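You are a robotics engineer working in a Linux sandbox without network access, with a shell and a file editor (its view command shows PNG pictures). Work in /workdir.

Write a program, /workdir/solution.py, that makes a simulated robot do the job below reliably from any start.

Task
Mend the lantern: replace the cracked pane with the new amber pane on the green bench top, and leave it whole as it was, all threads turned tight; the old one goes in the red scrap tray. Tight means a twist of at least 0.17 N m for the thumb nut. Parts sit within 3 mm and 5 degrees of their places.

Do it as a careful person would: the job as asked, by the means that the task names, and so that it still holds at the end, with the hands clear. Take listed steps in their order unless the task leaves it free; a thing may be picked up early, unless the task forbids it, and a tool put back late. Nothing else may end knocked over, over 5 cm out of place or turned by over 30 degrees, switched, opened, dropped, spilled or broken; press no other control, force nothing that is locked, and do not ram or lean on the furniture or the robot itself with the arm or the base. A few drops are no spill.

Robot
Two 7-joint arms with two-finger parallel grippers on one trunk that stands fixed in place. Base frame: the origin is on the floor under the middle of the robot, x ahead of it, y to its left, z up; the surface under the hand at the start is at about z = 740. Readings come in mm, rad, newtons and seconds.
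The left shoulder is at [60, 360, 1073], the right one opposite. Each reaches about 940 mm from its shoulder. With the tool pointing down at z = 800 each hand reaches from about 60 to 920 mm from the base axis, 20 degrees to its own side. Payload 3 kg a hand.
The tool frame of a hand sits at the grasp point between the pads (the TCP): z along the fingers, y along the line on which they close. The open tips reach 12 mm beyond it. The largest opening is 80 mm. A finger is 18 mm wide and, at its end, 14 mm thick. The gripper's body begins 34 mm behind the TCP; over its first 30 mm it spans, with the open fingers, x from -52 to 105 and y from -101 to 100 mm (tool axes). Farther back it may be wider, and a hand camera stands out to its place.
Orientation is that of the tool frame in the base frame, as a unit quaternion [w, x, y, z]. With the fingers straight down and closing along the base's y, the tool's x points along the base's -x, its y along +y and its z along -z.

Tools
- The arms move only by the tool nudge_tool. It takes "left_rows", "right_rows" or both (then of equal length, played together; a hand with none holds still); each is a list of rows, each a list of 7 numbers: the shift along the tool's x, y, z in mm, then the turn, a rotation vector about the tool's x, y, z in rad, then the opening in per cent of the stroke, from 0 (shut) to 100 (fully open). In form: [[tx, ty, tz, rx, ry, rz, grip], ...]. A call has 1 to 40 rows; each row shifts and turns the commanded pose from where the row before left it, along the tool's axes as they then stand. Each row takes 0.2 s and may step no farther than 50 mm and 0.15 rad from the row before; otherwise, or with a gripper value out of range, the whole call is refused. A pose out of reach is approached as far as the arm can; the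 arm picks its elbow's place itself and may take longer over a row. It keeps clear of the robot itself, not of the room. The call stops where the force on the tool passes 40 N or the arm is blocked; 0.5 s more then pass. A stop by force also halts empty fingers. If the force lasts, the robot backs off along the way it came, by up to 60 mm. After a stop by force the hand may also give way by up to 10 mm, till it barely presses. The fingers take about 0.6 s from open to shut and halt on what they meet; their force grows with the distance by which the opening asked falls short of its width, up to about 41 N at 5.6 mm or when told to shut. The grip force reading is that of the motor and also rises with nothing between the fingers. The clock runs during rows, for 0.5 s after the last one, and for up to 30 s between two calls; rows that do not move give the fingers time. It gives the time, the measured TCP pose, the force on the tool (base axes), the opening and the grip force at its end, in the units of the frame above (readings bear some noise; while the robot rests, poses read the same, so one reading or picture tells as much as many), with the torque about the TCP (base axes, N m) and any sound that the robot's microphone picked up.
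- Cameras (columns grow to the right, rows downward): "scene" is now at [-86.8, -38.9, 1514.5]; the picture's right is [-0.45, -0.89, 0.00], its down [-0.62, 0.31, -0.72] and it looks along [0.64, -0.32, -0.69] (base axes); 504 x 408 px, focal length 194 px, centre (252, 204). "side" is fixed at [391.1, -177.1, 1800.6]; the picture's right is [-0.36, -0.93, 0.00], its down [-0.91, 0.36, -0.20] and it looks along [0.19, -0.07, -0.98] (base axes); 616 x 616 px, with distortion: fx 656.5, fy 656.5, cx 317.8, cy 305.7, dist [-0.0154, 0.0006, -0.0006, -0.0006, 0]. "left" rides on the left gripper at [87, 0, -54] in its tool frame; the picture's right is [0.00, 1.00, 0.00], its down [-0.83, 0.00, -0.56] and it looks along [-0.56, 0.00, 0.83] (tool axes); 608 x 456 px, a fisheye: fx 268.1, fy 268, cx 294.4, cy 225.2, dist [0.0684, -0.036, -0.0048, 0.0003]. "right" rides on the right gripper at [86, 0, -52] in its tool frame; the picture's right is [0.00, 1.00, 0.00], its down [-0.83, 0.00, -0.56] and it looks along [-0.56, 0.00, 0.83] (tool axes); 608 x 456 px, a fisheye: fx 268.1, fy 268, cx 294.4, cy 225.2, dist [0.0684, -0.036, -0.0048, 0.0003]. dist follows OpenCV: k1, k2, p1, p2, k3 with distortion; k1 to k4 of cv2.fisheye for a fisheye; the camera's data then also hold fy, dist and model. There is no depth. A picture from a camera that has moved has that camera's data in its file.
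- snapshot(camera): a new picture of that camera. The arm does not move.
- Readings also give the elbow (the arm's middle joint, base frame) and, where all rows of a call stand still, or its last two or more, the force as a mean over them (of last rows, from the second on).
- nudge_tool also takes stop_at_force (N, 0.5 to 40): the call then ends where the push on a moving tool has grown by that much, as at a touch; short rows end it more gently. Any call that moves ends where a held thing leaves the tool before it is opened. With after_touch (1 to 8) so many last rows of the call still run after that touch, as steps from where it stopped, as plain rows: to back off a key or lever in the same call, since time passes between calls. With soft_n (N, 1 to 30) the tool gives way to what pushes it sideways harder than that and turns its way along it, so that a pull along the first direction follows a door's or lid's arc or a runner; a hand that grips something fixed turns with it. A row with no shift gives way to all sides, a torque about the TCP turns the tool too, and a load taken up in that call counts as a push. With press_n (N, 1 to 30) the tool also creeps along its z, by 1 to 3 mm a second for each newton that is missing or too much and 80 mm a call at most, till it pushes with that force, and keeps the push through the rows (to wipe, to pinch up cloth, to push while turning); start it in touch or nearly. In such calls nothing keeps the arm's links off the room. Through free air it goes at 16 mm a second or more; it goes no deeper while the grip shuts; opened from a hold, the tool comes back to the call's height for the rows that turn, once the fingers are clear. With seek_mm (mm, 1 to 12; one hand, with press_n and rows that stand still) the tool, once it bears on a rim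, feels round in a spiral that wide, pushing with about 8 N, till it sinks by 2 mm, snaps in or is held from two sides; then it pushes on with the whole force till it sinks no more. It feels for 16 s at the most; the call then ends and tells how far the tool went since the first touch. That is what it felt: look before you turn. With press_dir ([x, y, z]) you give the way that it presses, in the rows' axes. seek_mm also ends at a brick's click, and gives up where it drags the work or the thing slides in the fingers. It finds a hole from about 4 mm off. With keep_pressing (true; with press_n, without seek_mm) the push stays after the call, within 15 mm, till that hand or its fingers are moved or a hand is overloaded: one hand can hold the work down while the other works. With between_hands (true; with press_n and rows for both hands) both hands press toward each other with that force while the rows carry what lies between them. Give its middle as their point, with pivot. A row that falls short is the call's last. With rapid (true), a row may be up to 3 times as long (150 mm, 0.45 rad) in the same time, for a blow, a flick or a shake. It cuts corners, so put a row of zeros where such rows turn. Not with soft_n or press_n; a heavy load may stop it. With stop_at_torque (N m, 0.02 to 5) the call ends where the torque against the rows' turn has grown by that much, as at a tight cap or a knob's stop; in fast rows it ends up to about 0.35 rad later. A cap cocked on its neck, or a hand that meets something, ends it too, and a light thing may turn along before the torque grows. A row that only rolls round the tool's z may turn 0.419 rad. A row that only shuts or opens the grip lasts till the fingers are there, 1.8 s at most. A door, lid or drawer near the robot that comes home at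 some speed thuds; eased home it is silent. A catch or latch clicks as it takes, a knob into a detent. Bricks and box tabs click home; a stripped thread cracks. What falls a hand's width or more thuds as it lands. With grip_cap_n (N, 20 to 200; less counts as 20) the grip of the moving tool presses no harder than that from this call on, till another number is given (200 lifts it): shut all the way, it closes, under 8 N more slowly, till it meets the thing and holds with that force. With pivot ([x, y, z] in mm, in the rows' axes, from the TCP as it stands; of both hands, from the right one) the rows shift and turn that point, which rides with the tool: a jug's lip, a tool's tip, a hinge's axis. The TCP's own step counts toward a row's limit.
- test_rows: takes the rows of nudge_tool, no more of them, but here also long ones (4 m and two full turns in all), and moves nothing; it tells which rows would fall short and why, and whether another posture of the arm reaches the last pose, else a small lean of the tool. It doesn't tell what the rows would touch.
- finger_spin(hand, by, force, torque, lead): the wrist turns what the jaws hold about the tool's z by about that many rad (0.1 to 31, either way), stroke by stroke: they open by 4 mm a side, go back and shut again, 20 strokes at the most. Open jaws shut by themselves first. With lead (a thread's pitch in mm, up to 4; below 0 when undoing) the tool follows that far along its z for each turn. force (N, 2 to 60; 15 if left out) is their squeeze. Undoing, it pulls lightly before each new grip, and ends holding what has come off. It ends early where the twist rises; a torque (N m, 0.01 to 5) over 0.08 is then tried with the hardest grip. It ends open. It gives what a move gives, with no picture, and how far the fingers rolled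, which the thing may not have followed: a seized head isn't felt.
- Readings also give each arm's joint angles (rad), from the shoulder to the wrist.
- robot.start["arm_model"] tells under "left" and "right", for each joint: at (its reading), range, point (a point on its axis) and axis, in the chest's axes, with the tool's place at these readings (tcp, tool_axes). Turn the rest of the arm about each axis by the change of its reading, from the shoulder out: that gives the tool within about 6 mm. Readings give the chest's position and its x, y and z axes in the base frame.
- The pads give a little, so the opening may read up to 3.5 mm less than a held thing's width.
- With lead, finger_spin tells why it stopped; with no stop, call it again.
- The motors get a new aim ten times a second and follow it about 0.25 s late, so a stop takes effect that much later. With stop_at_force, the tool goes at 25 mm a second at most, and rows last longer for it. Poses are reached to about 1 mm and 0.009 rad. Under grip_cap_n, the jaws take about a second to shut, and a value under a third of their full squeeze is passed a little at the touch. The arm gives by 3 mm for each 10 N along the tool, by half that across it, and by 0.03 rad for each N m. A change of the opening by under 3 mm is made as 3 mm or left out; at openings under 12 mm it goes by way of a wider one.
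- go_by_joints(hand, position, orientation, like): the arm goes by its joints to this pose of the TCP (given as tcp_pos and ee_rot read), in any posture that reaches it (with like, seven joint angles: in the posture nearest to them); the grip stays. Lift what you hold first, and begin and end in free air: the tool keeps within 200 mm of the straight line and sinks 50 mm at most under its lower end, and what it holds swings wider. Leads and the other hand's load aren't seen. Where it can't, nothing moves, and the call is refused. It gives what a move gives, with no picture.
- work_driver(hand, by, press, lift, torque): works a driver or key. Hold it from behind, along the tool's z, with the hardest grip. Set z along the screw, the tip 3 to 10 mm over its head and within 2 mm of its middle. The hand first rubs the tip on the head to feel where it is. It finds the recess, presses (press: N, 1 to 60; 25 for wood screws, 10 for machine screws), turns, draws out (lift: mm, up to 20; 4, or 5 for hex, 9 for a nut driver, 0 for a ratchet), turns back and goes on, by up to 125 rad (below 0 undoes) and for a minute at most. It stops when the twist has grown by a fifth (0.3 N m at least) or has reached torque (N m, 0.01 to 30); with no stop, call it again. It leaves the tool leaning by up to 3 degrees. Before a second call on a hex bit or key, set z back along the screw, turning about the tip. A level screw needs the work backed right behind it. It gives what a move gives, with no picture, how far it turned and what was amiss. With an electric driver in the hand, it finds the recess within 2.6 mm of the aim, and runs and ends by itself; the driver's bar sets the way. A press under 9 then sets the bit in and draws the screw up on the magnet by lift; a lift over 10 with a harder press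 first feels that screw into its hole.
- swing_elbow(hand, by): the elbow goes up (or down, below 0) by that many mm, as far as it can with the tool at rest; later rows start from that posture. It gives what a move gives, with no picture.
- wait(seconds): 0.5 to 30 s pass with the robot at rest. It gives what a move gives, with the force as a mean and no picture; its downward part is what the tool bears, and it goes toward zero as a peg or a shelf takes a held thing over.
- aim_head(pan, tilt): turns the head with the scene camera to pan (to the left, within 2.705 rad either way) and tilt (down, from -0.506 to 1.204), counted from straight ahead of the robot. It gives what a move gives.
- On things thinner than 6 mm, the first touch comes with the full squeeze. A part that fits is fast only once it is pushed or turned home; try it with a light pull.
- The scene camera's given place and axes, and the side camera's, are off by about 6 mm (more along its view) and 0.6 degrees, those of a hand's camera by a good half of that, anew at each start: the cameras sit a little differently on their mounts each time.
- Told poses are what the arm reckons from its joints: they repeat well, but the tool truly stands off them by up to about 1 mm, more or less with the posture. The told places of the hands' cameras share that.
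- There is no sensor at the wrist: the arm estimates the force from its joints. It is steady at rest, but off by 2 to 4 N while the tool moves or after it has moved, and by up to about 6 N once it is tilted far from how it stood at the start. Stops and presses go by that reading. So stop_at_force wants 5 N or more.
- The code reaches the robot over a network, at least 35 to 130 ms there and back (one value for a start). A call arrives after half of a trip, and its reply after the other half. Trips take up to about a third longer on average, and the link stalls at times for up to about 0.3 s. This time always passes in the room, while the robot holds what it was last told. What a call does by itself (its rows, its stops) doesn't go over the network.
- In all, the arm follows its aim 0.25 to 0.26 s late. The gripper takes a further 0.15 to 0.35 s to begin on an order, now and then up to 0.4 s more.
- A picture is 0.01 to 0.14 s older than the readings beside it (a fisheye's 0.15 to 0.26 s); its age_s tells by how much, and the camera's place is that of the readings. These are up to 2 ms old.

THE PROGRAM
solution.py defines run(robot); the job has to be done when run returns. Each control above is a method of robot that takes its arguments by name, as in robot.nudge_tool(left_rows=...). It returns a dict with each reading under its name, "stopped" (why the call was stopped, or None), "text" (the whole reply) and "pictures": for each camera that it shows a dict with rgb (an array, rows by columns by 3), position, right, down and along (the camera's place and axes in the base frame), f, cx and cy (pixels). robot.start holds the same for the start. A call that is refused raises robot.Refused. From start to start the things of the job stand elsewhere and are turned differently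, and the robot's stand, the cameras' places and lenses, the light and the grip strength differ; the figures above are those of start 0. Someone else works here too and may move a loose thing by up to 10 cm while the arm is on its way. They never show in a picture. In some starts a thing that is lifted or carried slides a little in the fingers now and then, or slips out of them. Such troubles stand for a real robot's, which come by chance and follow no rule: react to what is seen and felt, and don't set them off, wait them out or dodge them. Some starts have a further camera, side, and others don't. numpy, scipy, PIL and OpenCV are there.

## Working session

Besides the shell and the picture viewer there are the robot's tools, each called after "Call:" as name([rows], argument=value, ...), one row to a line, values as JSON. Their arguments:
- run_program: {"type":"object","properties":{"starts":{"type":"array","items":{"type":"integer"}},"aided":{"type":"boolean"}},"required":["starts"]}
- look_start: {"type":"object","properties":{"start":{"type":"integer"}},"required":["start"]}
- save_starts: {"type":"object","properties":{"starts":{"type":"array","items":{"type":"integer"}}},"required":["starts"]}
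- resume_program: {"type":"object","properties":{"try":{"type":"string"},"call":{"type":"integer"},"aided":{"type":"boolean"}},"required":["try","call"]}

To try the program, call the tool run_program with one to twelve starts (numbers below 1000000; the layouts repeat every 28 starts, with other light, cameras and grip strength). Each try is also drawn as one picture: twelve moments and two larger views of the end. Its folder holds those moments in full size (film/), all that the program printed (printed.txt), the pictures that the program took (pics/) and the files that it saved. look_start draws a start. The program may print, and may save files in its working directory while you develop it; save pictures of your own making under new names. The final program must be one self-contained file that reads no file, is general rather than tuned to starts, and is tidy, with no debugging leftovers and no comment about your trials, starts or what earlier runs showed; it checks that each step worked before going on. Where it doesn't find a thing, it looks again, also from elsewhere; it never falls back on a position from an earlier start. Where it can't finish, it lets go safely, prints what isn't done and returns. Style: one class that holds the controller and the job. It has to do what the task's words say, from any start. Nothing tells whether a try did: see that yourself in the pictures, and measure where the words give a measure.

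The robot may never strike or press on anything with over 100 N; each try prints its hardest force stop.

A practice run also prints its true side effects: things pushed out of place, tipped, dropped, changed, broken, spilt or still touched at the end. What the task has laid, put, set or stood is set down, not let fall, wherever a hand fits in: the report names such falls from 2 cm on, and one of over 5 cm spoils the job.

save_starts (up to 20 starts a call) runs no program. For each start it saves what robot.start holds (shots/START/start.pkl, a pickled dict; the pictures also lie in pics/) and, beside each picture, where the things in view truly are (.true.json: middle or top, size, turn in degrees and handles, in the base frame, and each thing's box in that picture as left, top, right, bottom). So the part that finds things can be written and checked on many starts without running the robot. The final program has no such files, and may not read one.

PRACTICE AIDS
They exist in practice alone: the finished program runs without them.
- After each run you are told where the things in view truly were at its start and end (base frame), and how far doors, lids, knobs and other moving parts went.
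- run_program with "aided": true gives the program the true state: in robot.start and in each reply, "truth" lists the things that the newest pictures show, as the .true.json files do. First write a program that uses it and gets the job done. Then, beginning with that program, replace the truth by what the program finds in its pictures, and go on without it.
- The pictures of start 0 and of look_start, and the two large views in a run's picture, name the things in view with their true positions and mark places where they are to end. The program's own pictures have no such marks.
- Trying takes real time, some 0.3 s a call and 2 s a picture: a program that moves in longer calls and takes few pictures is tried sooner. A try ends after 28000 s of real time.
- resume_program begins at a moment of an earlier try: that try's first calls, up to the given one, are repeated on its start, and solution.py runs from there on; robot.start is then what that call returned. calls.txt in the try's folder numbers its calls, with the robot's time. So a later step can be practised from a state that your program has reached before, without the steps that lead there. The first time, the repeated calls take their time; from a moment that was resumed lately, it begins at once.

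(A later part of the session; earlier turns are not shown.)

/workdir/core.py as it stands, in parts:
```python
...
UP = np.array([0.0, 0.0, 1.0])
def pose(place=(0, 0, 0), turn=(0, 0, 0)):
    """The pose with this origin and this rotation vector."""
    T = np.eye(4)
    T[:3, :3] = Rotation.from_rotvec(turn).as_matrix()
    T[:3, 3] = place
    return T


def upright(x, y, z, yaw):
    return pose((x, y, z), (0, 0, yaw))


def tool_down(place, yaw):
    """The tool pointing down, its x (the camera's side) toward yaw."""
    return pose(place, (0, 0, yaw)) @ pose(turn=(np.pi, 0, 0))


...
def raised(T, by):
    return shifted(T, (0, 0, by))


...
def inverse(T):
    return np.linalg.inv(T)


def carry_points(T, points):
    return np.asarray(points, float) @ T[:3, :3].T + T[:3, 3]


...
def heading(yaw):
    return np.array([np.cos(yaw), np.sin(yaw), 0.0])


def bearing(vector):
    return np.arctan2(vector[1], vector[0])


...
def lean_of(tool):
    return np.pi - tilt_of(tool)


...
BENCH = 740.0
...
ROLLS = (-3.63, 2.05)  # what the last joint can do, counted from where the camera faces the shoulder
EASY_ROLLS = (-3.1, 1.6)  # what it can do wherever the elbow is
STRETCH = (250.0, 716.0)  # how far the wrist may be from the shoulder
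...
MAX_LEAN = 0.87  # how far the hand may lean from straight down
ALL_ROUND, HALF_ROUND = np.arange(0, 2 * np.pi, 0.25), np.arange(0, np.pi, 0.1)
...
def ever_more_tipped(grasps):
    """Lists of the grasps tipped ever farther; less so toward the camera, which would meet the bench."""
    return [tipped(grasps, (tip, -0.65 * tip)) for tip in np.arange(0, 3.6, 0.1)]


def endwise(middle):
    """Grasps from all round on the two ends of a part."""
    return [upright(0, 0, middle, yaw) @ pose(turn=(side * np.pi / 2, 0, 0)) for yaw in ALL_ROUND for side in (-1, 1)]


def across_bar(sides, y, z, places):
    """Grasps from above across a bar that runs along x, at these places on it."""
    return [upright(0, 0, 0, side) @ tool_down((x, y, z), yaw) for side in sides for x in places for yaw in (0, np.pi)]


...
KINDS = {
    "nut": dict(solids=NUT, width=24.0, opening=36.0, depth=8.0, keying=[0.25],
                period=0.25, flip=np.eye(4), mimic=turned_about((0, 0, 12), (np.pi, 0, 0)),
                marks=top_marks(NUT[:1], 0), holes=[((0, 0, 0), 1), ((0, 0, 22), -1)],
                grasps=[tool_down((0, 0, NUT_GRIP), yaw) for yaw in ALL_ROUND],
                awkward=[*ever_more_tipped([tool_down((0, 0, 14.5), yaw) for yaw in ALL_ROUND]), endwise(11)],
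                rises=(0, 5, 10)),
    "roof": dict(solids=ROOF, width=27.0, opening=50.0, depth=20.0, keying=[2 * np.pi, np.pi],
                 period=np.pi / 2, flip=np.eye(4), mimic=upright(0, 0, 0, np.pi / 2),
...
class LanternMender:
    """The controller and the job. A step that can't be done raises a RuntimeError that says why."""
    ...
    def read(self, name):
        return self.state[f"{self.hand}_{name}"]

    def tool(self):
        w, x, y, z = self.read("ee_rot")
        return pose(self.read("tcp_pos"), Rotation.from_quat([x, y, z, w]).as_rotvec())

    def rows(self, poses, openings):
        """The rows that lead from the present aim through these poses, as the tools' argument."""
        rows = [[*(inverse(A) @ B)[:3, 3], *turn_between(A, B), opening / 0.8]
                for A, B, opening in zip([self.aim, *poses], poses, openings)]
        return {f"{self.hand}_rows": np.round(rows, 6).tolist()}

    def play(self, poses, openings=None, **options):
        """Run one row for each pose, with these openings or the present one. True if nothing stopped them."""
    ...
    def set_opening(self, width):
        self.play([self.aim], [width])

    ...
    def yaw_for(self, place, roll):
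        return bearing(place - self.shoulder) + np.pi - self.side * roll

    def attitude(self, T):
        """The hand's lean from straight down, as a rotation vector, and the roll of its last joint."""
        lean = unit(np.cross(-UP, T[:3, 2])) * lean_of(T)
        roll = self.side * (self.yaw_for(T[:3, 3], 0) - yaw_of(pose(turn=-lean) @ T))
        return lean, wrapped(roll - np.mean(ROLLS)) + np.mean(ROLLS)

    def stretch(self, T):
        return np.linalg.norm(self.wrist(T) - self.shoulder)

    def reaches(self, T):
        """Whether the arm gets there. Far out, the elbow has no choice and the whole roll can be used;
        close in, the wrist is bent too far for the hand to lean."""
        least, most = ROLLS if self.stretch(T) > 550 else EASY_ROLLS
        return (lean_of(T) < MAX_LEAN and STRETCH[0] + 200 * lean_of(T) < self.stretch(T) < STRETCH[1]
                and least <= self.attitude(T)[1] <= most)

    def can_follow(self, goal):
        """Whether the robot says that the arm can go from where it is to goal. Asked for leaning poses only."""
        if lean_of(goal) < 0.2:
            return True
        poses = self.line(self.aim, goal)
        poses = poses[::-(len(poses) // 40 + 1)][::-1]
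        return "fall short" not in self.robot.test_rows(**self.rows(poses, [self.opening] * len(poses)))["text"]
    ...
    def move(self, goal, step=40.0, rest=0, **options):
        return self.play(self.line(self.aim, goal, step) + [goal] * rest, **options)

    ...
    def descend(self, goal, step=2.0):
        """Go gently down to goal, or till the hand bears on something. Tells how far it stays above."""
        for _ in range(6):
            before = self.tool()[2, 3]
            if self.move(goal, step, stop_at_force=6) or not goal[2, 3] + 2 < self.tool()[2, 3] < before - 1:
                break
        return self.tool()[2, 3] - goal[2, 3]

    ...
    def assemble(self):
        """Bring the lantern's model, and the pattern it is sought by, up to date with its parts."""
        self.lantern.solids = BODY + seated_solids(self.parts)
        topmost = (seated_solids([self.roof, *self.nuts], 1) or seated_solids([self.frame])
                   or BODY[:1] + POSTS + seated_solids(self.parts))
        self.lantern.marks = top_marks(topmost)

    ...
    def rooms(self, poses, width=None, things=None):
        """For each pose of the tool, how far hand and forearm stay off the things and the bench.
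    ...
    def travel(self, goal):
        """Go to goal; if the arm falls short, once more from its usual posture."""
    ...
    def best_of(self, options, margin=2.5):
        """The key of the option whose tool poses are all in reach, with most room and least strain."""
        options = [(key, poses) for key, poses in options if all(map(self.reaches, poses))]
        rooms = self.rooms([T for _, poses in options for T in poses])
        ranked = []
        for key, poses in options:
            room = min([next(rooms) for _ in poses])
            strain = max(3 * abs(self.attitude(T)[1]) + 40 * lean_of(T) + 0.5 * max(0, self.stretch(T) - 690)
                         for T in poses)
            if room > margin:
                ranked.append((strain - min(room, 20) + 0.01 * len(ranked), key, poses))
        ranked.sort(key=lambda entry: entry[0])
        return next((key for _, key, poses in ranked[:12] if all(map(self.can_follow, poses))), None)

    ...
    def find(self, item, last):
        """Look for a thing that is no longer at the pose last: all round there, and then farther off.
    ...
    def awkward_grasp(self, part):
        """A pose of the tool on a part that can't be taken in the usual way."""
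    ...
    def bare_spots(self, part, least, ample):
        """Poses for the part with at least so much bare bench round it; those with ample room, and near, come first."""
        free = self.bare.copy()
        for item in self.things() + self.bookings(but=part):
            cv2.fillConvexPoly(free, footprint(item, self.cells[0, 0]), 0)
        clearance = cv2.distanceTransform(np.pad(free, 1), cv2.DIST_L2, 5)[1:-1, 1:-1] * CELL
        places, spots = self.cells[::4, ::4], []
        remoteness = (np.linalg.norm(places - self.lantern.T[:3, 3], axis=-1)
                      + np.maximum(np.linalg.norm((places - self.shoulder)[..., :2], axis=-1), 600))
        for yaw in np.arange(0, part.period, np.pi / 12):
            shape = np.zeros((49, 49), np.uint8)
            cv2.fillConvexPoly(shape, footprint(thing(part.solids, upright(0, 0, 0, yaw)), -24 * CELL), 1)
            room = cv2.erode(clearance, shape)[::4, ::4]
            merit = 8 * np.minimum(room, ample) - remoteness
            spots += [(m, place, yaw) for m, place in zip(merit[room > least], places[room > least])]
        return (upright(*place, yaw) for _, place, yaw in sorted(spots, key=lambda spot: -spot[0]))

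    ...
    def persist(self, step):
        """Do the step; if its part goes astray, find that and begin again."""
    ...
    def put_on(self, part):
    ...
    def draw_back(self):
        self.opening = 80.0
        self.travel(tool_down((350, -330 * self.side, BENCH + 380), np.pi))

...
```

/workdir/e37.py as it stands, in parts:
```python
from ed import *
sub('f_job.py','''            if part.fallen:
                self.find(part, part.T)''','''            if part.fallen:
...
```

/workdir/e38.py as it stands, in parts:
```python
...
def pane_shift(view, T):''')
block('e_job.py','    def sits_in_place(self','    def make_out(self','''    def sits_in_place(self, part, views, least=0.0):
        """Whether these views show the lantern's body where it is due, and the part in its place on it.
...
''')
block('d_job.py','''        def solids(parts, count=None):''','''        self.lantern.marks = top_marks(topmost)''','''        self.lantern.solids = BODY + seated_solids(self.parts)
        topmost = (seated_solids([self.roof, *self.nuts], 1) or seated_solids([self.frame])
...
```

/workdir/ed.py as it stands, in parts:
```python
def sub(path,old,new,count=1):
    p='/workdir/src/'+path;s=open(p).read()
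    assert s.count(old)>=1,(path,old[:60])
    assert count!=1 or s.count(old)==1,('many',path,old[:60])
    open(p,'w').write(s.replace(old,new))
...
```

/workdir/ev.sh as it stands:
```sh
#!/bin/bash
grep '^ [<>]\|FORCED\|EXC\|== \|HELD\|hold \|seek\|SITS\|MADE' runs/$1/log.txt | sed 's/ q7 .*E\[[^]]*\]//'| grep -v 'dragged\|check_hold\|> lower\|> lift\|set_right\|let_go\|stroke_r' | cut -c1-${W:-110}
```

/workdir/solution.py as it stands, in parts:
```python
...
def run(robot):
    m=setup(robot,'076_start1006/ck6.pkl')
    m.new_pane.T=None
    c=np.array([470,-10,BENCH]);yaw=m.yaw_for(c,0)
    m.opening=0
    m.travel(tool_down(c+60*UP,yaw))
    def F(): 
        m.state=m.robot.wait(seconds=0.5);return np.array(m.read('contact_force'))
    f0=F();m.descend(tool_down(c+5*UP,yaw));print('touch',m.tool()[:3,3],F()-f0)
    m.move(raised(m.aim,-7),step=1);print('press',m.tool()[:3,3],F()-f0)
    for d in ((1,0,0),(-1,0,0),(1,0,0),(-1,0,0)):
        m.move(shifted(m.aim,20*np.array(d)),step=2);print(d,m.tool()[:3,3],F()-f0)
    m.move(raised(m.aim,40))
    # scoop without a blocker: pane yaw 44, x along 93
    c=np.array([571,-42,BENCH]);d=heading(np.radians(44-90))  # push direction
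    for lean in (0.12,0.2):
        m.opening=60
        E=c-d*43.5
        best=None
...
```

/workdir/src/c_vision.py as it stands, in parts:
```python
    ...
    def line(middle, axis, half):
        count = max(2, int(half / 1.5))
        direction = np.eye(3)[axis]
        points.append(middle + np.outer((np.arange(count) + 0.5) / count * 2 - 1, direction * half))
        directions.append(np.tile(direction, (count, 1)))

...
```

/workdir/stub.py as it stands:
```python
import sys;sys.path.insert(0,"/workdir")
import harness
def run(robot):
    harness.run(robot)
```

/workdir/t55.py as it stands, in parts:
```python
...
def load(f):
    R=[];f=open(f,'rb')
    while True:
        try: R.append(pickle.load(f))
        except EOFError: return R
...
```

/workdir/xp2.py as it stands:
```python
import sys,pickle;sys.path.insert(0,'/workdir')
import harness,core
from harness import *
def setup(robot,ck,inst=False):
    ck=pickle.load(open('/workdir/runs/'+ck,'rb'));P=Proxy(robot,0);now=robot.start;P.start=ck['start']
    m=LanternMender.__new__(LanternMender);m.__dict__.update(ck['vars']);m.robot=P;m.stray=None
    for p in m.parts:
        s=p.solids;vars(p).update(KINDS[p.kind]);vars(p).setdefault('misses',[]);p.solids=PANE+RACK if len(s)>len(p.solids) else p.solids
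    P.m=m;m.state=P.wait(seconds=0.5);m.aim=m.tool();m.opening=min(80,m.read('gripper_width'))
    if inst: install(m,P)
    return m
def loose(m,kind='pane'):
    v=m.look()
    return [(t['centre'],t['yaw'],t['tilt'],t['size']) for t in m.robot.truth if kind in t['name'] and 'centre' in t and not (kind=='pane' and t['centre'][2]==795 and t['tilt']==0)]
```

```bash
cd /workdir && cat runs/078_start1006/log.txt | cut -c1-300; grep -n "40 N\|passed\|blocked" runs/077_start1006/log.txt | cut -c1-300
```

```text
  #1 [431] wait {'seconds': 0.5} p[350.8, 330.3, 1119.0] F[-0.7, -1.5, 0.8] Mz0.09 w79.6 q7 0.255 Q[0.34, -0.89, -0.2, 2.68, -0.15, 1.34] E[-117, 441, 1335]
  #2 [435] 18  p[469.6, -8.9, 804.3] F[0.8, 0.5, 0.7] Mz-0.06 w0.0 q7 0.01 Q[0.75, 0.47, -0.01, 2.2, -0.0, 0.47] E[220, 213, 1317] stops so far: 1, the hardest at 40 N row 16: the force on the tool passed its limit at 40 N (the readings are from after the stop)
32:  #32 [480] 6  p[496.4, 30.5, 755.2] F[0.6, -0.2, 2.9] Mz-0.13 w0.6 q7 -0.021 Q[0.64, 0.59, 0.0, 2.19, -0.01, 0.36] E[255, 214, 1290] stops so far: 1, the hardest at 40 N row 6: the force on the tool passed its limit at 40 N (the readings are from after the stop)
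33:  #33 [481] wait {'seconds': 0.5} p[496.3, 30.5, 752.1] F[-1.3, 1.9, 1.8] Mz0.05 w0.0 q7 -0.021 Q[0.64, 0.59, 0.0, 2.19, -0.01, 0.36] E[256, 213, 1289] stops so far: 1, the hardest at 40 N
34:  #34 [482] 6  p[495.8, 39.1, 752.1] F[-0.7, -3.2, 1.4] Mz-0.02 w0.0 q7 -0.028 Q[0.64, 0.58, -0.0, 2.21, -0.01, 0.35] E[256, 215, 1291] stops so far: 1, the hardest at 40 N
35:  #35 [484] wait {'seconds': 0.5} p[495.8, 39.1, 752.1] F[-0.2, -3.0, 0.7] Mz-0.04 w0.0 q7 -0.028 Q[0.64, 0.58, -0.0, 2.21, -0.01, 0.35] E[256, 215, 1291] stops so far: 1, the hardest at 40 N
36:  #36 [485] 6  p[496.2, 30.4, 752.2] F[0.3, 0.7, 2.1] Mz-0.09 w0.0 q7 -0.019 Q[0.64, 0.59, 0.0, 2.19, -0.01, 0.36] E[256, 213, 1289] stops so far: 1, the hardest at 40 N
37:  #37 [486] wait {'seconds': 0.5} p[496.1, 30.5, 752.2] F[0.1, 0.7, 2.1] Mz-0.09 w0.0 q7 -0.019 Q[0.64, 0.59, 0.0, 2.19, -0.01, 0.36] E[256, 213, 1289] stops so far: 1, the hardest at 40 N
38:  #38 [488] 2  p[495.7, 30.1, 792.4] F[-0.8, -2.2, 0.1] Mz-0.1 w0.0 q7 -0.017 Q[0.64, 0.49, 0.01, 2.22, -0.01, 0.43] E[238, 227, 1313] stops so far: 1, the hardest at 40 N
```

View /workdir/runs/078_start1006/film.png

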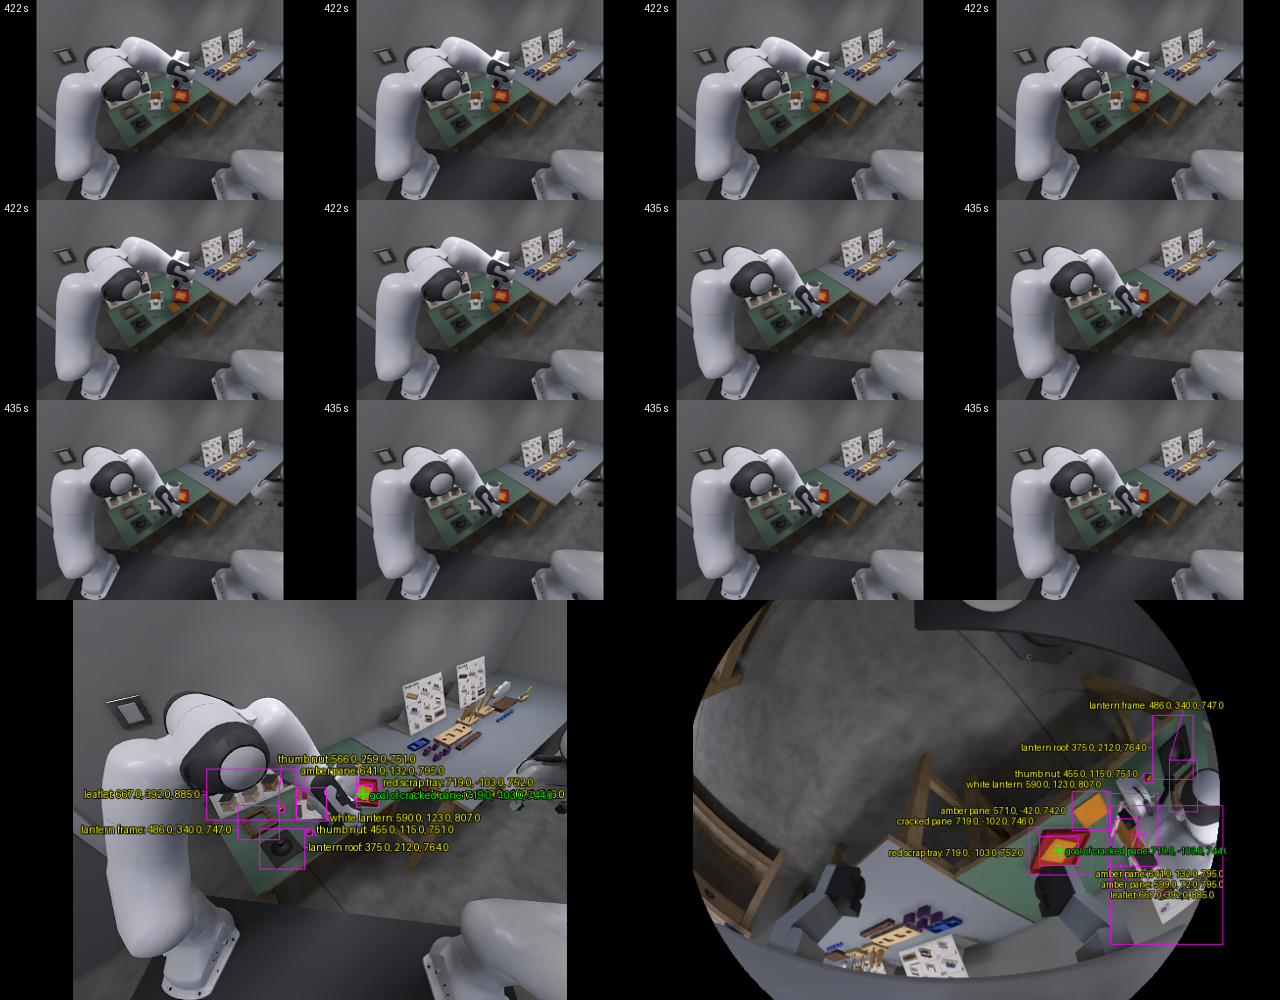

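```bash
cd /workdir && sed -i 's/c=np.array(\[470,-10,BENCH\]);yaw=m.yaw_for(c,0)/c=np.array([420,40,BENCH]);yaw=m.yaw_for(c,0);assert next(m.rooms([tool_down(c+12*UP,yaw)]))>20/' solution.py && sed -i 's/(1,0,0),(-1,0,0),(1,0,0),(-1,0,0)/(0,1,0),(0,-1,0),(0,1,0),(0,-1,0)/; s/\[420,40,BENCH\]/[425,55,BENCH]/' solution.py && python - <<'E'
import pickle,numpy as np,sys
sys.path.insert(0,'/workdir')
from core import *
v=pickle.load(open('runs/076_start1006/ck6.pkl','rb'))['vars']
m=LanternMender.__new__(LanternMender);m.__dict__.update(v)
for c in ([425,55],[440,40],[460,20],[420,90]):
    c=np.array([*c,BENCH]);print(c,carry_points(inverse(m.bench.T),c),[round(next(m.rooms([tool_down(c+12*UP,m.yaw_for(c,r))]))) for r in (0,1.4,-1.5)])
E
```

```text
[425.  55. 740.] [-161.21858101 -238.30756407    0.        ] [24, 29, 30]
[440.  40. 740.] [-140.00558342 -238.40101502    0.        ] [24, 28, 32]
[460.  20. 740.] [-111.72158663 -238.5256163     0.        ] [-2, 27, 7]
[420.  90. 740.] [-189.40912685 -216.9699652     0.        ] [20, 17, 20]
```

```bash
cd /workdir && sed -i 's/c=np.array(\[425,55,BENCH\]);yaw=m.yaw_for(c,0)/c=np.array([455,45,BENCH]);yaw=m.yaw_for(c,1.4)/' solution.py && head -9 solution.py | tail -4
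```

```text
    c=np.array([455,45,BENCH]);yaw=m.yaw_for(c,1.4);assert next(m.rooms([tool_down(c+12*UP,yaw)]))>20
    m.opening=0
    m.travel(tool_down(c+60*UP,yaw))
    def F(): 
```

Call:
resume_program(try="075_start1006", call=189, aided=true)

```text
start 1006: the program ran to its end; ended at 488 s after 36 calls; force stops 1, the hardest at 40 N; side effects: none; picture: runs/079_start1006/film.png
truly, at the start (base frame, mm): white lantern middle [591.0, 123.0, 807.0], turned -80.0 degrees; amber pane middle [582.0, 175.0, 795.0], turned 10.0 degrees; amber pane middle [599.0, 72.0, 795.0], turned 10.0 degrees; amber pane middle [866.0, -60.0, 791.0], turned -45.0 degrees; lantern frame middle [591.0, 123.0, 847.0], turned -80.0 degrees; lantern roof middle [591.0, 123.0, 878.0], turned -80.0 degrees; thumb nut middle [531.0, 166.0, 871.0], turned -80.0 degrees; thumb nut middle [650.0, 81.0, 871.0], turned -80.0 degrees; cracked pane middle [539.0, 115.0, 795.0], turned -80.0 degrees; red scrap tray top [718.0, -108.0, 744.0], turned 179.0 degrees; leaflet middle [667.0, 392.0, 885.0], turned -49.0 degrees; red scrap tray middle [718.0, -108.0, 752.0], turned 179.0 degrees; light switch rocker middle [520.0, 662.0, 1193.0], turned to 7.0 degrees (shut -7.0, open 7.0)
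truly, at the end (base frame, mm): white lantern middle [590.0, 123.0, 807.0], turned -80.0 degrees; amber pane middle [641.0, 132.0, 795.0], turned -80.0 degrees; amber pane middle [581.0, 175.0, 795.0], turned 10.0 degrees; amber pane middle [599.0, 72.0, 795.0], turned 10.0 degrees; amber pane middle [574.0, -53.0, 742.0], turned 44.0 degrees; lantern frame middle [486.0, 340.0, 747.0], turned -45.0 degrees; lantern roof middle [375.0, 212.0, 764.0], turned -135.0 degrees; thumb nut middle [566.0, 259.0, 751.0], turned -2.0 degrees; thumb nut middle [455.0, 115.0, 751.0], turned 104.0 degrees; cracked pane middle [720.0, -103.0, 746.0], turned -16.0 degrees; red scrap tray top [720.0, -104.0, 744.0], turned 179.0 degrees; red scrap tray middle [720.0, -104.0, 752.0], turned 179.0 degrees; leaflet middle [667.0, 392.0, 885.0], turned -49.0 degrees
truly, parts that move: light switch rocker turns from -7 (shut) to 7 (open) degrees: 7 at the start, 7 to 7 on the way, 7 at the end
touch [454.8  46.4 752.1] [-2.  -0.6 -0.7]
press [454.8  46.4 752. ] [-7.1  3.6 17. ]
(0, 1, 0) [454.4  59.9 752.2] [ -2.7 -13.1  11.8]
(0, -1, 0) [455.1  56.  752. ] [ 1.3 -1.1 -2.1]
(0, 1, 0) [455.2  77.3 752.2] [-1.3 -0.4 -1.8]
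(0, -1, 0) [455.8  57.  752.4] [-2.2 -0.7 -1.6]
1 True [np.float64(4.452887219225662)] [ 0.08 -0.09 -0.99]
-1 True [np.float64(18.479959443017208)] [ 0.08 -0.09 -0.99]
stay 2.4189592490411087
[([573.0, -45.0, 742.0], 44.0, 90, [93.0, 5.0, 87.0])]
[([573.0, -47.0, 742.0], 44.0, 90, [93.0, 5.0, 87.0])]
1 True [np.float64(3.439415680233783)] [ 0.14 -0.14 -0.98]
-1 True [np.float64(20.514571694634867)] [ 0.14 -0.14 -0.98]
stay 2.8977505109223785
[([574.0, -50.0, 742.0], 44.0, 90, [93.0, 5.0, 87.0])]
[([574.0, -53.0, 742.0], 44.0, 90, [93.0, 5.0, 87.0])]
```

```bash
cd /workdir && cat > solution.py <<'E'
import sys;sys.path.insert(0,'/workdir')
from xp2 import *
def run(robot):
    m=setup(robot,'076_start1005/ck10.pkl');m.robot.__class__.heldlog=lambda s:0
    print(loose(m,'nut'),m.read('joint angles'),robot.start.keys() if 0 else '',[j['range'] for j in m.robot.start['arm_model']['right'].values()] if 0 else m.robot.start['arm_model']['right']['range'])
    for r in (310,290,270,250,230):
      for z in (752,800):
        out=[]
        for lean in (0,0.4,-0.4,0.8,-0.8):
            c=m.shoulder+r*heading(-0.26);c[2]=z
            T=pose(c,lean*heading(-0.26+np.pi/2))@tool_down((0,0,0),m.yaw_for(c,0))
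            poses=m.line(m.aim,T)
            t=m.robot.r.test_rows(**m.rows(poses,[80]*len(poses)))['text']
            out.append(f"{lean}:{m.stretch(T):.0f}{'X' if 'fall short' in t else ' '}")
            if 'fall short' in t and lean==0: print(t[:300])
        print(r,z,*out)
E
```

```text
(no output)
```

Call:
resume_program(try="075_start1005", call=359, aided=true)

```text
start 1005: the program ran to its end; ended at 712 s after 52 calls; force stops 0; side effects: none; picture: runs/080_start1005/film.png
truly, at the start (base frame, mm): white lantern middle [425.0, -257.0, 807.0], turned -140.0 degrees; amber pane middle [458.0, -297.0, 795.0], turned -140.0 degrees; amber pane middle [465.0, -223.0, 795.0], turned -50.0 degrees; amber pane middle [385.0, -290.0, 795.0], turned -50.0 degrees; amber pane middle [520.0, -605.0, 791.0], turned -90.0 degrees; lantern frame middle [425.0, -257.0, 847.0], turned -140.0 degrees; lantern roof middle [425.0, -257.0, 878.0], turned -140.0 degrees; thumb nut middle [432.0, -183.0, 871.0], turned -140.0 degrees; thumb nut middle [418.0, -330.0, 871.0], turned -140.0 degrees; cracked pane middle [392.0, -217.0, 795.0], turned -140.0 degrees; red scrap tray top [380.0, -620.0, 744.0], turned -90.0 degrees; leaflet middle [673.0, -138.0, 885.0], turned -79.0 degrees; red scrap tray middle [380.0, -620.0, 752.0], turned -90.0 degrees
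truly, at the end (base frame, mm): white lantern middle [425.0, -256.0, 807.0], turned -141.0 degrees; amber pane middle [457.0, -296.0, 795.0], turned -141.0 degrees; amber pane middle [465.0, -223.0, 795.0], turned -51.0 degrees; amber pane middle [384.0, -289.0, 795.0], turned -51.0 degrees; amber pane middle [393.0, -215.0, 795.0], turned 39.0 degrees; lantern frame middle [425.0, -255.0, 847.0], turned -141.0 degrees; lantern roof middle [425.0, -255.0, 878.0], turned -141.0 degrees; thumb nut middle [432.0, -182.0, 871.0], turned -100.0 degrees; thumb nut middle [351.0, -437.0, 752.0], turned 160.0 degrees; cracked pane middle [381.0, -620.0, 746.0], turned 165.0 degrees; red scrap tray top [380.0, -620.0, 744.0], turned -90.0 degrees
[([432.0, -182.0, 871.0], -100.0, 0, [25.0, 25.0, 22.0]), ([351.0, -437.0, 752.0], 160.0, 85, [25.0, 25.0, 22.0])] [-0.785, -1.134, 0.635, 2.646, 0.567, 1.543, -0.501]  [[-2.86234, 2.86234], [-1.72788, 1.72788], [-2.86234, 2.86234], [0.10472, 3.03687], [-2.86234, 2.86234], [-0.57596, 3.12414], [-3.64774, 2.07694]]
310 752 0:250  0.4:324  -0.4:222X 0.8:413  -0.8:250X
310 800 0:232  0.4:313  -0.4:189X 0.8:403  -0.8:216X
290 752 0:232  0.4:305  -0.4:209X 0.8:394  -0.8:232X
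290 800 0:213  0.4:294  -0.4:173X 0.8:383  -0.8:208X
270 752 0:215  0.4:286  -0.4:197X 0.8:375  -0.8:215X
270 800 0:194  0.4:274  -0.4:159X 0.8:363  -0.8:194X
250 752 0:198  0.4:267  -0.4:187X 0.8:356  -0.8:199X
right hand would fall short: row 7, 8 (row 7: joint 2, 4 at its end (1 is at the shoulder); short by 13.0 mm and 0.017 rad; another posture of the arm reaches the last pose)
250 800 0:175X 0.4:254  -0.4:146X 0.8:344  -0.8:176X
right hand would fall short: row 6, 7, 8, 9, 10 (row 6: joint 2, 4 at its end (1 is at the shoulder); short by 10.0 mm and 0.0 rad; another posture of the arm reaches the last pose)
230 752 0:182X 0.4:249  -0.4:178X 0.8:337  -0.8:183X
right hand would fall short: row 6, 7, 8, 9 (row 6: joint 2, 4 at its end (1 is at the shoulder); short by 16.0 mm and 0.017 rad; another posture of the arm reaches the last pose)
230 800 0:157X 0.4:235  -0.4:135X 0.8:324  -0.8:157X
```

```bash
cd /workdir && cat > solution.py <<'E'
import sys;sys.path.insert(0,'/workdir')
from xp2 import *
def run(robot):
    m=setup(robot,'076_start1006/ck6.pkl')
    m.new_pane.T=None
    for trial,cap in enumerate((200,20)):
        if trial==0: c,yaw=np.array([571,-42,BENCH]),44
        else:
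            l=loose(m)[0];c,yaw=np.array([*l[0][:2],BENCH]),l[1]
        Pn=upright(*c,np.radians(yaw));opts=[]
        for sx in (1,-1):
          for sy in (1,-1):
            for r in (0,np.pi):
                T=Pn@upright(sx*46.5,sy*43.5,0,np.arctan2(-sy,-sx))@tool_down((33-9,0,12),r)
                opts.append((T,[T]))
        T=m.best_of(opts,5);m.opening=80
        m.travel(raised(T,30));m.descend(raised(T,-2));T=raised(m.tool(),0.5);m.move(T,rest=2)
        m.play([T],[0],grip_cap_n=cap);print('w',m.read('gripper_width'),m.read('grasp_force'),loose(m)[:1])
        for i in range(3):
            m.move(raised(m.aim,6),step=3,rest=5);print('w',m.read('gripper_width'),loose(m)[:1])
        m.move(T,step=3);m.set_opening(80);m.move(raised(T,60))
E
```

```text
(no output)
```

Call:
resume_program(try="075_start1006", call=189, aided=true)

```text
start 1006: the program ran to its end; ended at 478 s after 31 calls; force stops 0; side effects: none; picture: runs/081_start1006/film.png
truly, at the start (base frame, mm): white lantern middle [591.0, 123.0, 807.0], turned -80.0 degrees; amber pane middle [582.0, 175.0, 795.0], turned 10.0 degrees; amber pane middle [599.0, 72.0, 795.0], turned 10.0 degrees; amber pane middle [866.0, -60.0, 791.0], turned -45.0 degrees; lantern frame middle [591.0, 123.0, 847.0], turned -80.0 degrees; lantern roof middle [591.0, 123.0, 878.0], turned -80.0 degrees; thumb nut middle [531.0, 166.0, 871.0], turned -80.0 degrees; thumb nut middle [650.0, 81.0, 871.0], turned -80.0 degrees; cracked pane middle [539.0, 115.0, 795.0], turned -80.0 degrees; red scrap tray top [718.0, -108.0, 744.0], turned 179.0 degrees; leaflet middle [667.0, 392.0, 885.0], turned -49.0 degrees; red scrap tray middle [718.0, -108.0, 752.0], turned 179.0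 degrees; light switch rocker middle [520.0, 662.0, 1193.0], turned to 7.0 degrees (shut -7.0, open 7.0)
truly, at the end (base frame, mm): white lantern middle [590.0, 125.0, 807.0], turned -80.0 degrees; amber pane middle [641.0, 134.0, 795.0], turned -80.0 degrees; amber pane middle [581.0, 177.0, 795.0], turned 10.0 degrees; amber pane middle [599.0, 74.0, 795.0], turned 10.0 degrees; amber pane middle [614.0, 16.0, 742.0], turned 11.0 degrees; lantern frame middle [486.0, 340.0, 747.0], turned -45.0 degrees; lantern roof middle [375.0, 212.0, 764.0], turned -135.0 degrees; thumb nut middle [566.0, 259.0, 751.0], turned -2.0 degrees; thumb nut middle [455.0, 115.0, 751.0], turned 104.0 degrees; cracked pane middle [720.0, -103.0, 746.0], turned -16.0 degrees; red scrap tray top [720.0, -103.0, 744.0], turned 179.0 degrees; red scrap tray middle [720.0, -103.0, 752.0], turned 179.0 degrees; leaflet middle [667.0, 392.0, 885.0], turned -49.0 degrees
truly, parts that move: light switch rocker turns from -7 (shut) to 7 (open) degrees: 7 at the start, 7 to 7 on the way, 7 at the end
w 0.0 31.2 [([584.0, -7.0, 742.0], 37.0, 90, [93.0, 5.0, 87.0])]
w 0.0 [([584.0, -7.0, 742.0], 37.0, 90, [93.0, 5.0, 87.0])]
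w 0.0 [([584.0, -7.0, 742.0], 37.0, 90, [93.0, 5.0, 87.0])]
w 0.0 [([584.0, -7.0, 742.0], 37.0, 90, [93.0, 5.0, 87.0])]
w 0.0 18.8 [([614.0, 16.0, 742.0], 11.0, 90, [93.0, 5.0, 87.0])]
w 0.0 [([614.0, 16.0, 742.0], 11.0, 90, [93.0, 5.0, 87.0])]
w 0.0 [([614.0, 16.0, 742.0], 11.0, 90, [93.0, 5.0, 87.0])]
w 0.0 [([614.0, 16.0, 742.0], 11.0, 90, [93.0, 5.0, 87.0])]
```

```bash
cd /workdir && cp -r src src_081 && python -c "import scipy;print(scipy.__version__)" && cat > e39.py <<'E'
from ed import *
sub('d_job.py','''        """Whether the arm gets there. Far out, the elbow has no choice and the whole roll can be used;
        close in, the wrist is bent too far for the hand to lean."""
        least, most = ROLLS if self.stretch(T) > 550 else EASY_ROLLS
        return (lean_of(T) < MAX_LEAN and STRETCH[0] + 200 * lean_of(T) < self.stretch(T) < STRETCH[1]
                and least <= self.attitude(T)[1] <= most)
''','''        """Whether the arm gets there. Far out, the elbow has no choice and the whole roll can be used;
        close in, the wrist is bent too far for the fingers to point outward."""
        least, most = ROLLS if self.stretch(T) > 550 else EASY_ROLLS
        outward = max(0, T[:3, 2] @ heading(bearing(T[:3, 3] - self.shoulder)))
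        return (lean_of(T) < MAX_LEAN and STRETCH[0] + 220 * outward < self.stretch(T) < STRETCH[1]
                and least <= self.attitude(T)[1] <= most)

    def strain(self, T):
        """How awkward a pose is for the arm."""
        beyond = max(0, self.stretch(T) - 690, STRETCH[0] + 200 * lean_of(T) - self.stretch(T))
        return 3 * abs(self.attitude(T)[1]) + 40 * lean_of(T) + 0.5 * beyond
''')
sub('e_job.py','''            strain = max(3 * abs(self.attitude(T)[1]) + 40 * lean_of(T) + 0.5 * max(0, self.stretch(T) - 690)
                         for T in poses)
            if room > margin:
                ranked.append((strain - min(room, 20) + 0.01 * len(ranked), key, poses))
''','''            if room > margin:
                ranked.append((max(map(self.strain, poses)) - min(room, 20) + 0.01 * len(ranked), key, poses))
''')
sub('f_job.py','''        remoteness = (np.linalg.norm(places - self.lantern.T[:3, 3], axis=-1)
                      + np.maximum(np.linalg.norm((places - self.shoulder)[..., :2], axis=-1), 600))
''','''        out = np.linalg.norm((places - self.shoulder)[..., :2], axis=-1)
        remoteness = np.linalg.norm(places - self.lantern.T[:3, 3], axis=-1) + np.maximum(out, 600)
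''')
sub('f_job.py','''            room = cv2.erode(clearance, shape)[::4, ::4]
''','''            room = cv2.erode(clearance, shape)[::4, ::4] * (out > 335)  # closer in, the hand can't point down
''')
sub('d_job.py','''def across_bar(''','''def anyhow(middle):
    """Grasps from all sides on a part that is about as round as a ball."""
    return [pose((0, 0, middle), turn) @ pose((0, 0, -3)) for turn in Rotation.random(2000, 0).as_rotvec()]


def across_bar(''')
sub('d_job.py','''                awkward=[*ever_more_tipped([tool_down((0, 0, 14.5), yaw) for yaw in ALL_ROUND]), endwise(11)],
''','''                awkward=[*ever_more_tipped([tool_down((0, 0, 14.5), yaw) for yaw in ALL_ROUND]),
                         endwise(11), anyhow(11)],
''')
E
python e39.py && ./build.sh && cat > t58.py <<'E'
import sys,pickle,time,numpy as np
sys.path.insert(0,'/workdir')
t=time.time()
from core import *
print('import',time.time()-t)
np.set_printoptions(suppress=True,precision=2,linewidth=200)
def mk(ck):
    v=pickle.load(open('runs/'+ck,'rb'))['vars'];m=LanternMender.__new__(LanternMender);m.__dict__.update(v)
    for p in m.parts: s=p.solids;vars(p).update(KINDS[p.kind]);p.solids=s
    m.can_follow=lambda T:True
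    return m
def lastT(run):
    f=open('runs/'+run+'/see.pkl','rb');T=None
    while True:
        try:r=pickle.load(f)
        except EOFError:break
        if r['what']=='make' and r['T'] is not None:T=r['T']
    return T
for ck,k,T in (('074_start274/ck2.pkl',1,lastT('074_start274')),('074_start285/ck10.pkl',0,lastT('074_start285')),
   *[('076_start1005/ck10.pkl',0,upright(351,-437,752,y)@pose(turn=(1.48,0,0))@pose((0,0,-11))) for y in (0,.8,1.6,2.4,3.2,4,4.8,5.6)]):
    m=mk(ck);n=m.nuts[k];n.T=T;n.seated=False;n.fallen=True;m.assemble();t=time.time()
    try:
        G=m.awkward_grasp(n);W=T@G;print(ck,'tip',round(lean_of(G),2),'lean',round(lean_of(W),2),W[:3,3],W[:3,2],round(m.stretch(W)),round(time.time()-t,1))
    except RuntimeError as e: print(ck,e,T[:3,3],T[:3,2],round(time.time()-t,1))
E
python t58.py
```

```text
1.16.1
import 0.4964287281036377
074_start274/ck2.pkl a thumb nut lies where the fingers can't get round it [ 578.25 -186.13  741.05] [-0.09  0.28  0.95] 14.8
074_start285/ck10.pkl tip 2.16 lean 0.18 [650.29 115.14 876.45] [-0.16  0.08 -0.98] 590 7.4
076_start1005/ck10.pkl tip 0.65 lean 0.83 [ 351.   -440.49  762.32] [-0.04  0.74 -0.67] 330 0.5
076_start1005/ck10.pkl tip 0.65 lean 0.83 [ 353.5  -439.43  762.32] [-0.56  0.48 -0.67] 400 0.6
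076_start1005/ck10.pkl tip 1.17 lean 0.35 [ 354.48 -436.9   762.32] [-0.31  0.16 -0.94] 305 1.2
076_start1005/ck10.pkl tip 0.98 lean 0.53 [ 353.35 -434.43  762.32] [-0.44 -0.26 -0.86] 319 0.7
076_start1005/ck10.pkl tip 1.5 lean 0.29 [ 350.8  -433.52  762.32] [-0.28 -0.   -0.96] 286 1.0
076_start1005/ck10.pkl tip 1.7 lean 0.22 [ 348.36 -434.72  757.32] [-0.19  0.11 -0.98] 273 0.6
076_start1005/ck10.pkl tip 1.6 lean 0.24 [ 347.53 -437.3   762.32] [-0.14  0.2  -0.97] 267 0.5
076_start1005/ck10.pkl tip 1.3 lean 0.28 [ 348.8  -439.7   762.32] [-0.04  0.27 -0.96] 259 0.6
```

```bash
cd /workdir && cat > solution.py <<'E'
import sys;sys.path.insert(0,'/workdir')
from xp2 import *
def run(robot):
    m=setup(robot,'076_start1005/ck10.pkl',True)
    n=m.nuts[0];last=n.T;n.T=None;m.find(n,last)
    m.persist(lambda:m.put_on(n));m.draw_back()
E
```

```text
(no output)
```

Call:
resume_program(try="075_start1005", call=359, aided=true)

```text
start 1005: the program ran to its end; ended at 978 s after 139 calls; force stops 0; side effects: none; picture: runs/082_start1005/film.png
truly, at the start (base frame, mm): white lantern middle [425.0, -257.0, 807.0], turned -140.0 degrees; amber pane middle [458.0, -297.0, 795.0], turned -140.0 degrees; amber pane middle [465.0, -223.0, 795.0], turned -50.0 degrees; amber pane middle [385.0, -290.0, 795.0], turned -50.0 degrees; amber pane middle [520.0, -605.0, 791.0], turned -90.0 degrees; lantern frame middle [425.0, -257.0, 847.0], turned -140.0 degrees; lantern roof middle [425.0, -257.0, 878.0], turned -140.0 degrees; thumb nut middle [432.0, -183.0, 871.0], turned -140.0 degrees; thumb nut middle [418.0, -330.0, 871.0], turned -140.0 degrees; cracked pane middle [392.0, -217.0, 795.0], turned -140.0 degrees; red scrap tray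 top [380.0, -620.0, 744.0], turned -90.0 degrees; leaflet middle [673.0, -138.0, 885.0], turned -79.0 degrees; red scrap tray middle [380.0, -620.0, 752.0], turned -90.0 degrees
truly, at the end (base frame, mm): white lantern middle [425.0, -255.0, 807.0], turned -141.0 degrees; amber pane middle [458.0, -295.0, 795.0], turned -141.0 degrees; amber pane middle [466.0, -222.0, 795.0], turned -51.0 degrees; amber pane middle [385.0, -288.0, 795.0], turned -51.0 degrees; amber pane middle [393.0, -215.0, 795.0], turned 39.0 degrees; lantern frame middle [426.0, -254.0, 847.0], turned -141.0 degrees; lantern roof middle [425.0, -255.0, 878.0], turned -141.0 degrees; thumb nut middle [433.0, -182.0, 871.0], turned -100.0 degrees; thumb nut middle [418.0, -328.0, 871.0], turned -13.0 degrees; cracked pane middle [381.0, -620.0, 746.0], turned 165.0 degrees; red scrap tray top [380.0, -620.0, 744.0], turned -90.0 degrees
truly, parts that move: light switch rocker turns from -7 (shut) to 7 (open) degrees: 7 at the start, 7 to 7 on the way, 7 at the end
```

```bash
cd /workdir; W=150 ./ev.sh 082_start1005 | head -40; grep awkward runs/082_start1005/log.txt
```

```text
 > find a thumb nut 
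    MADE nut 3 [350.8, -436.9, 752.1] yaw-16 tilt84 seated0 best (2.03, 1.19) TRUE [([432.0, -182.0, 871.0], -100.0, 0), ([351.0, -437.0, 752.0], 160.
 > take a thumb nut
 > unwind
 > park
    hold [10.08 -0.27 11.58] [0.647, 0.896, 1.129]
 > find a thumb nut 
    MADE nut 4 [382.9, -39.2, 751.0] yaw-78 tilt0 seated0 best (1.99, 1.13) TRUE [([432.0, -182.0, 871.0], -100.0, 0), ([383.0, -40.0, 751.0], 28.0, 0
 > take a thumb nut
 > seat
    hold [ 0.53  0.35 15.74] [0.0, -0.0, 2.25]
 < lower True
 > screw_down
    awkward tip1.04 lean0.43 cam0.41 G[ 1.72  4.66 15.03] stretch262 cpu1.1
```

```bash
cd /workdir && cp stub.py solution.py
```

```text
(no output)
```

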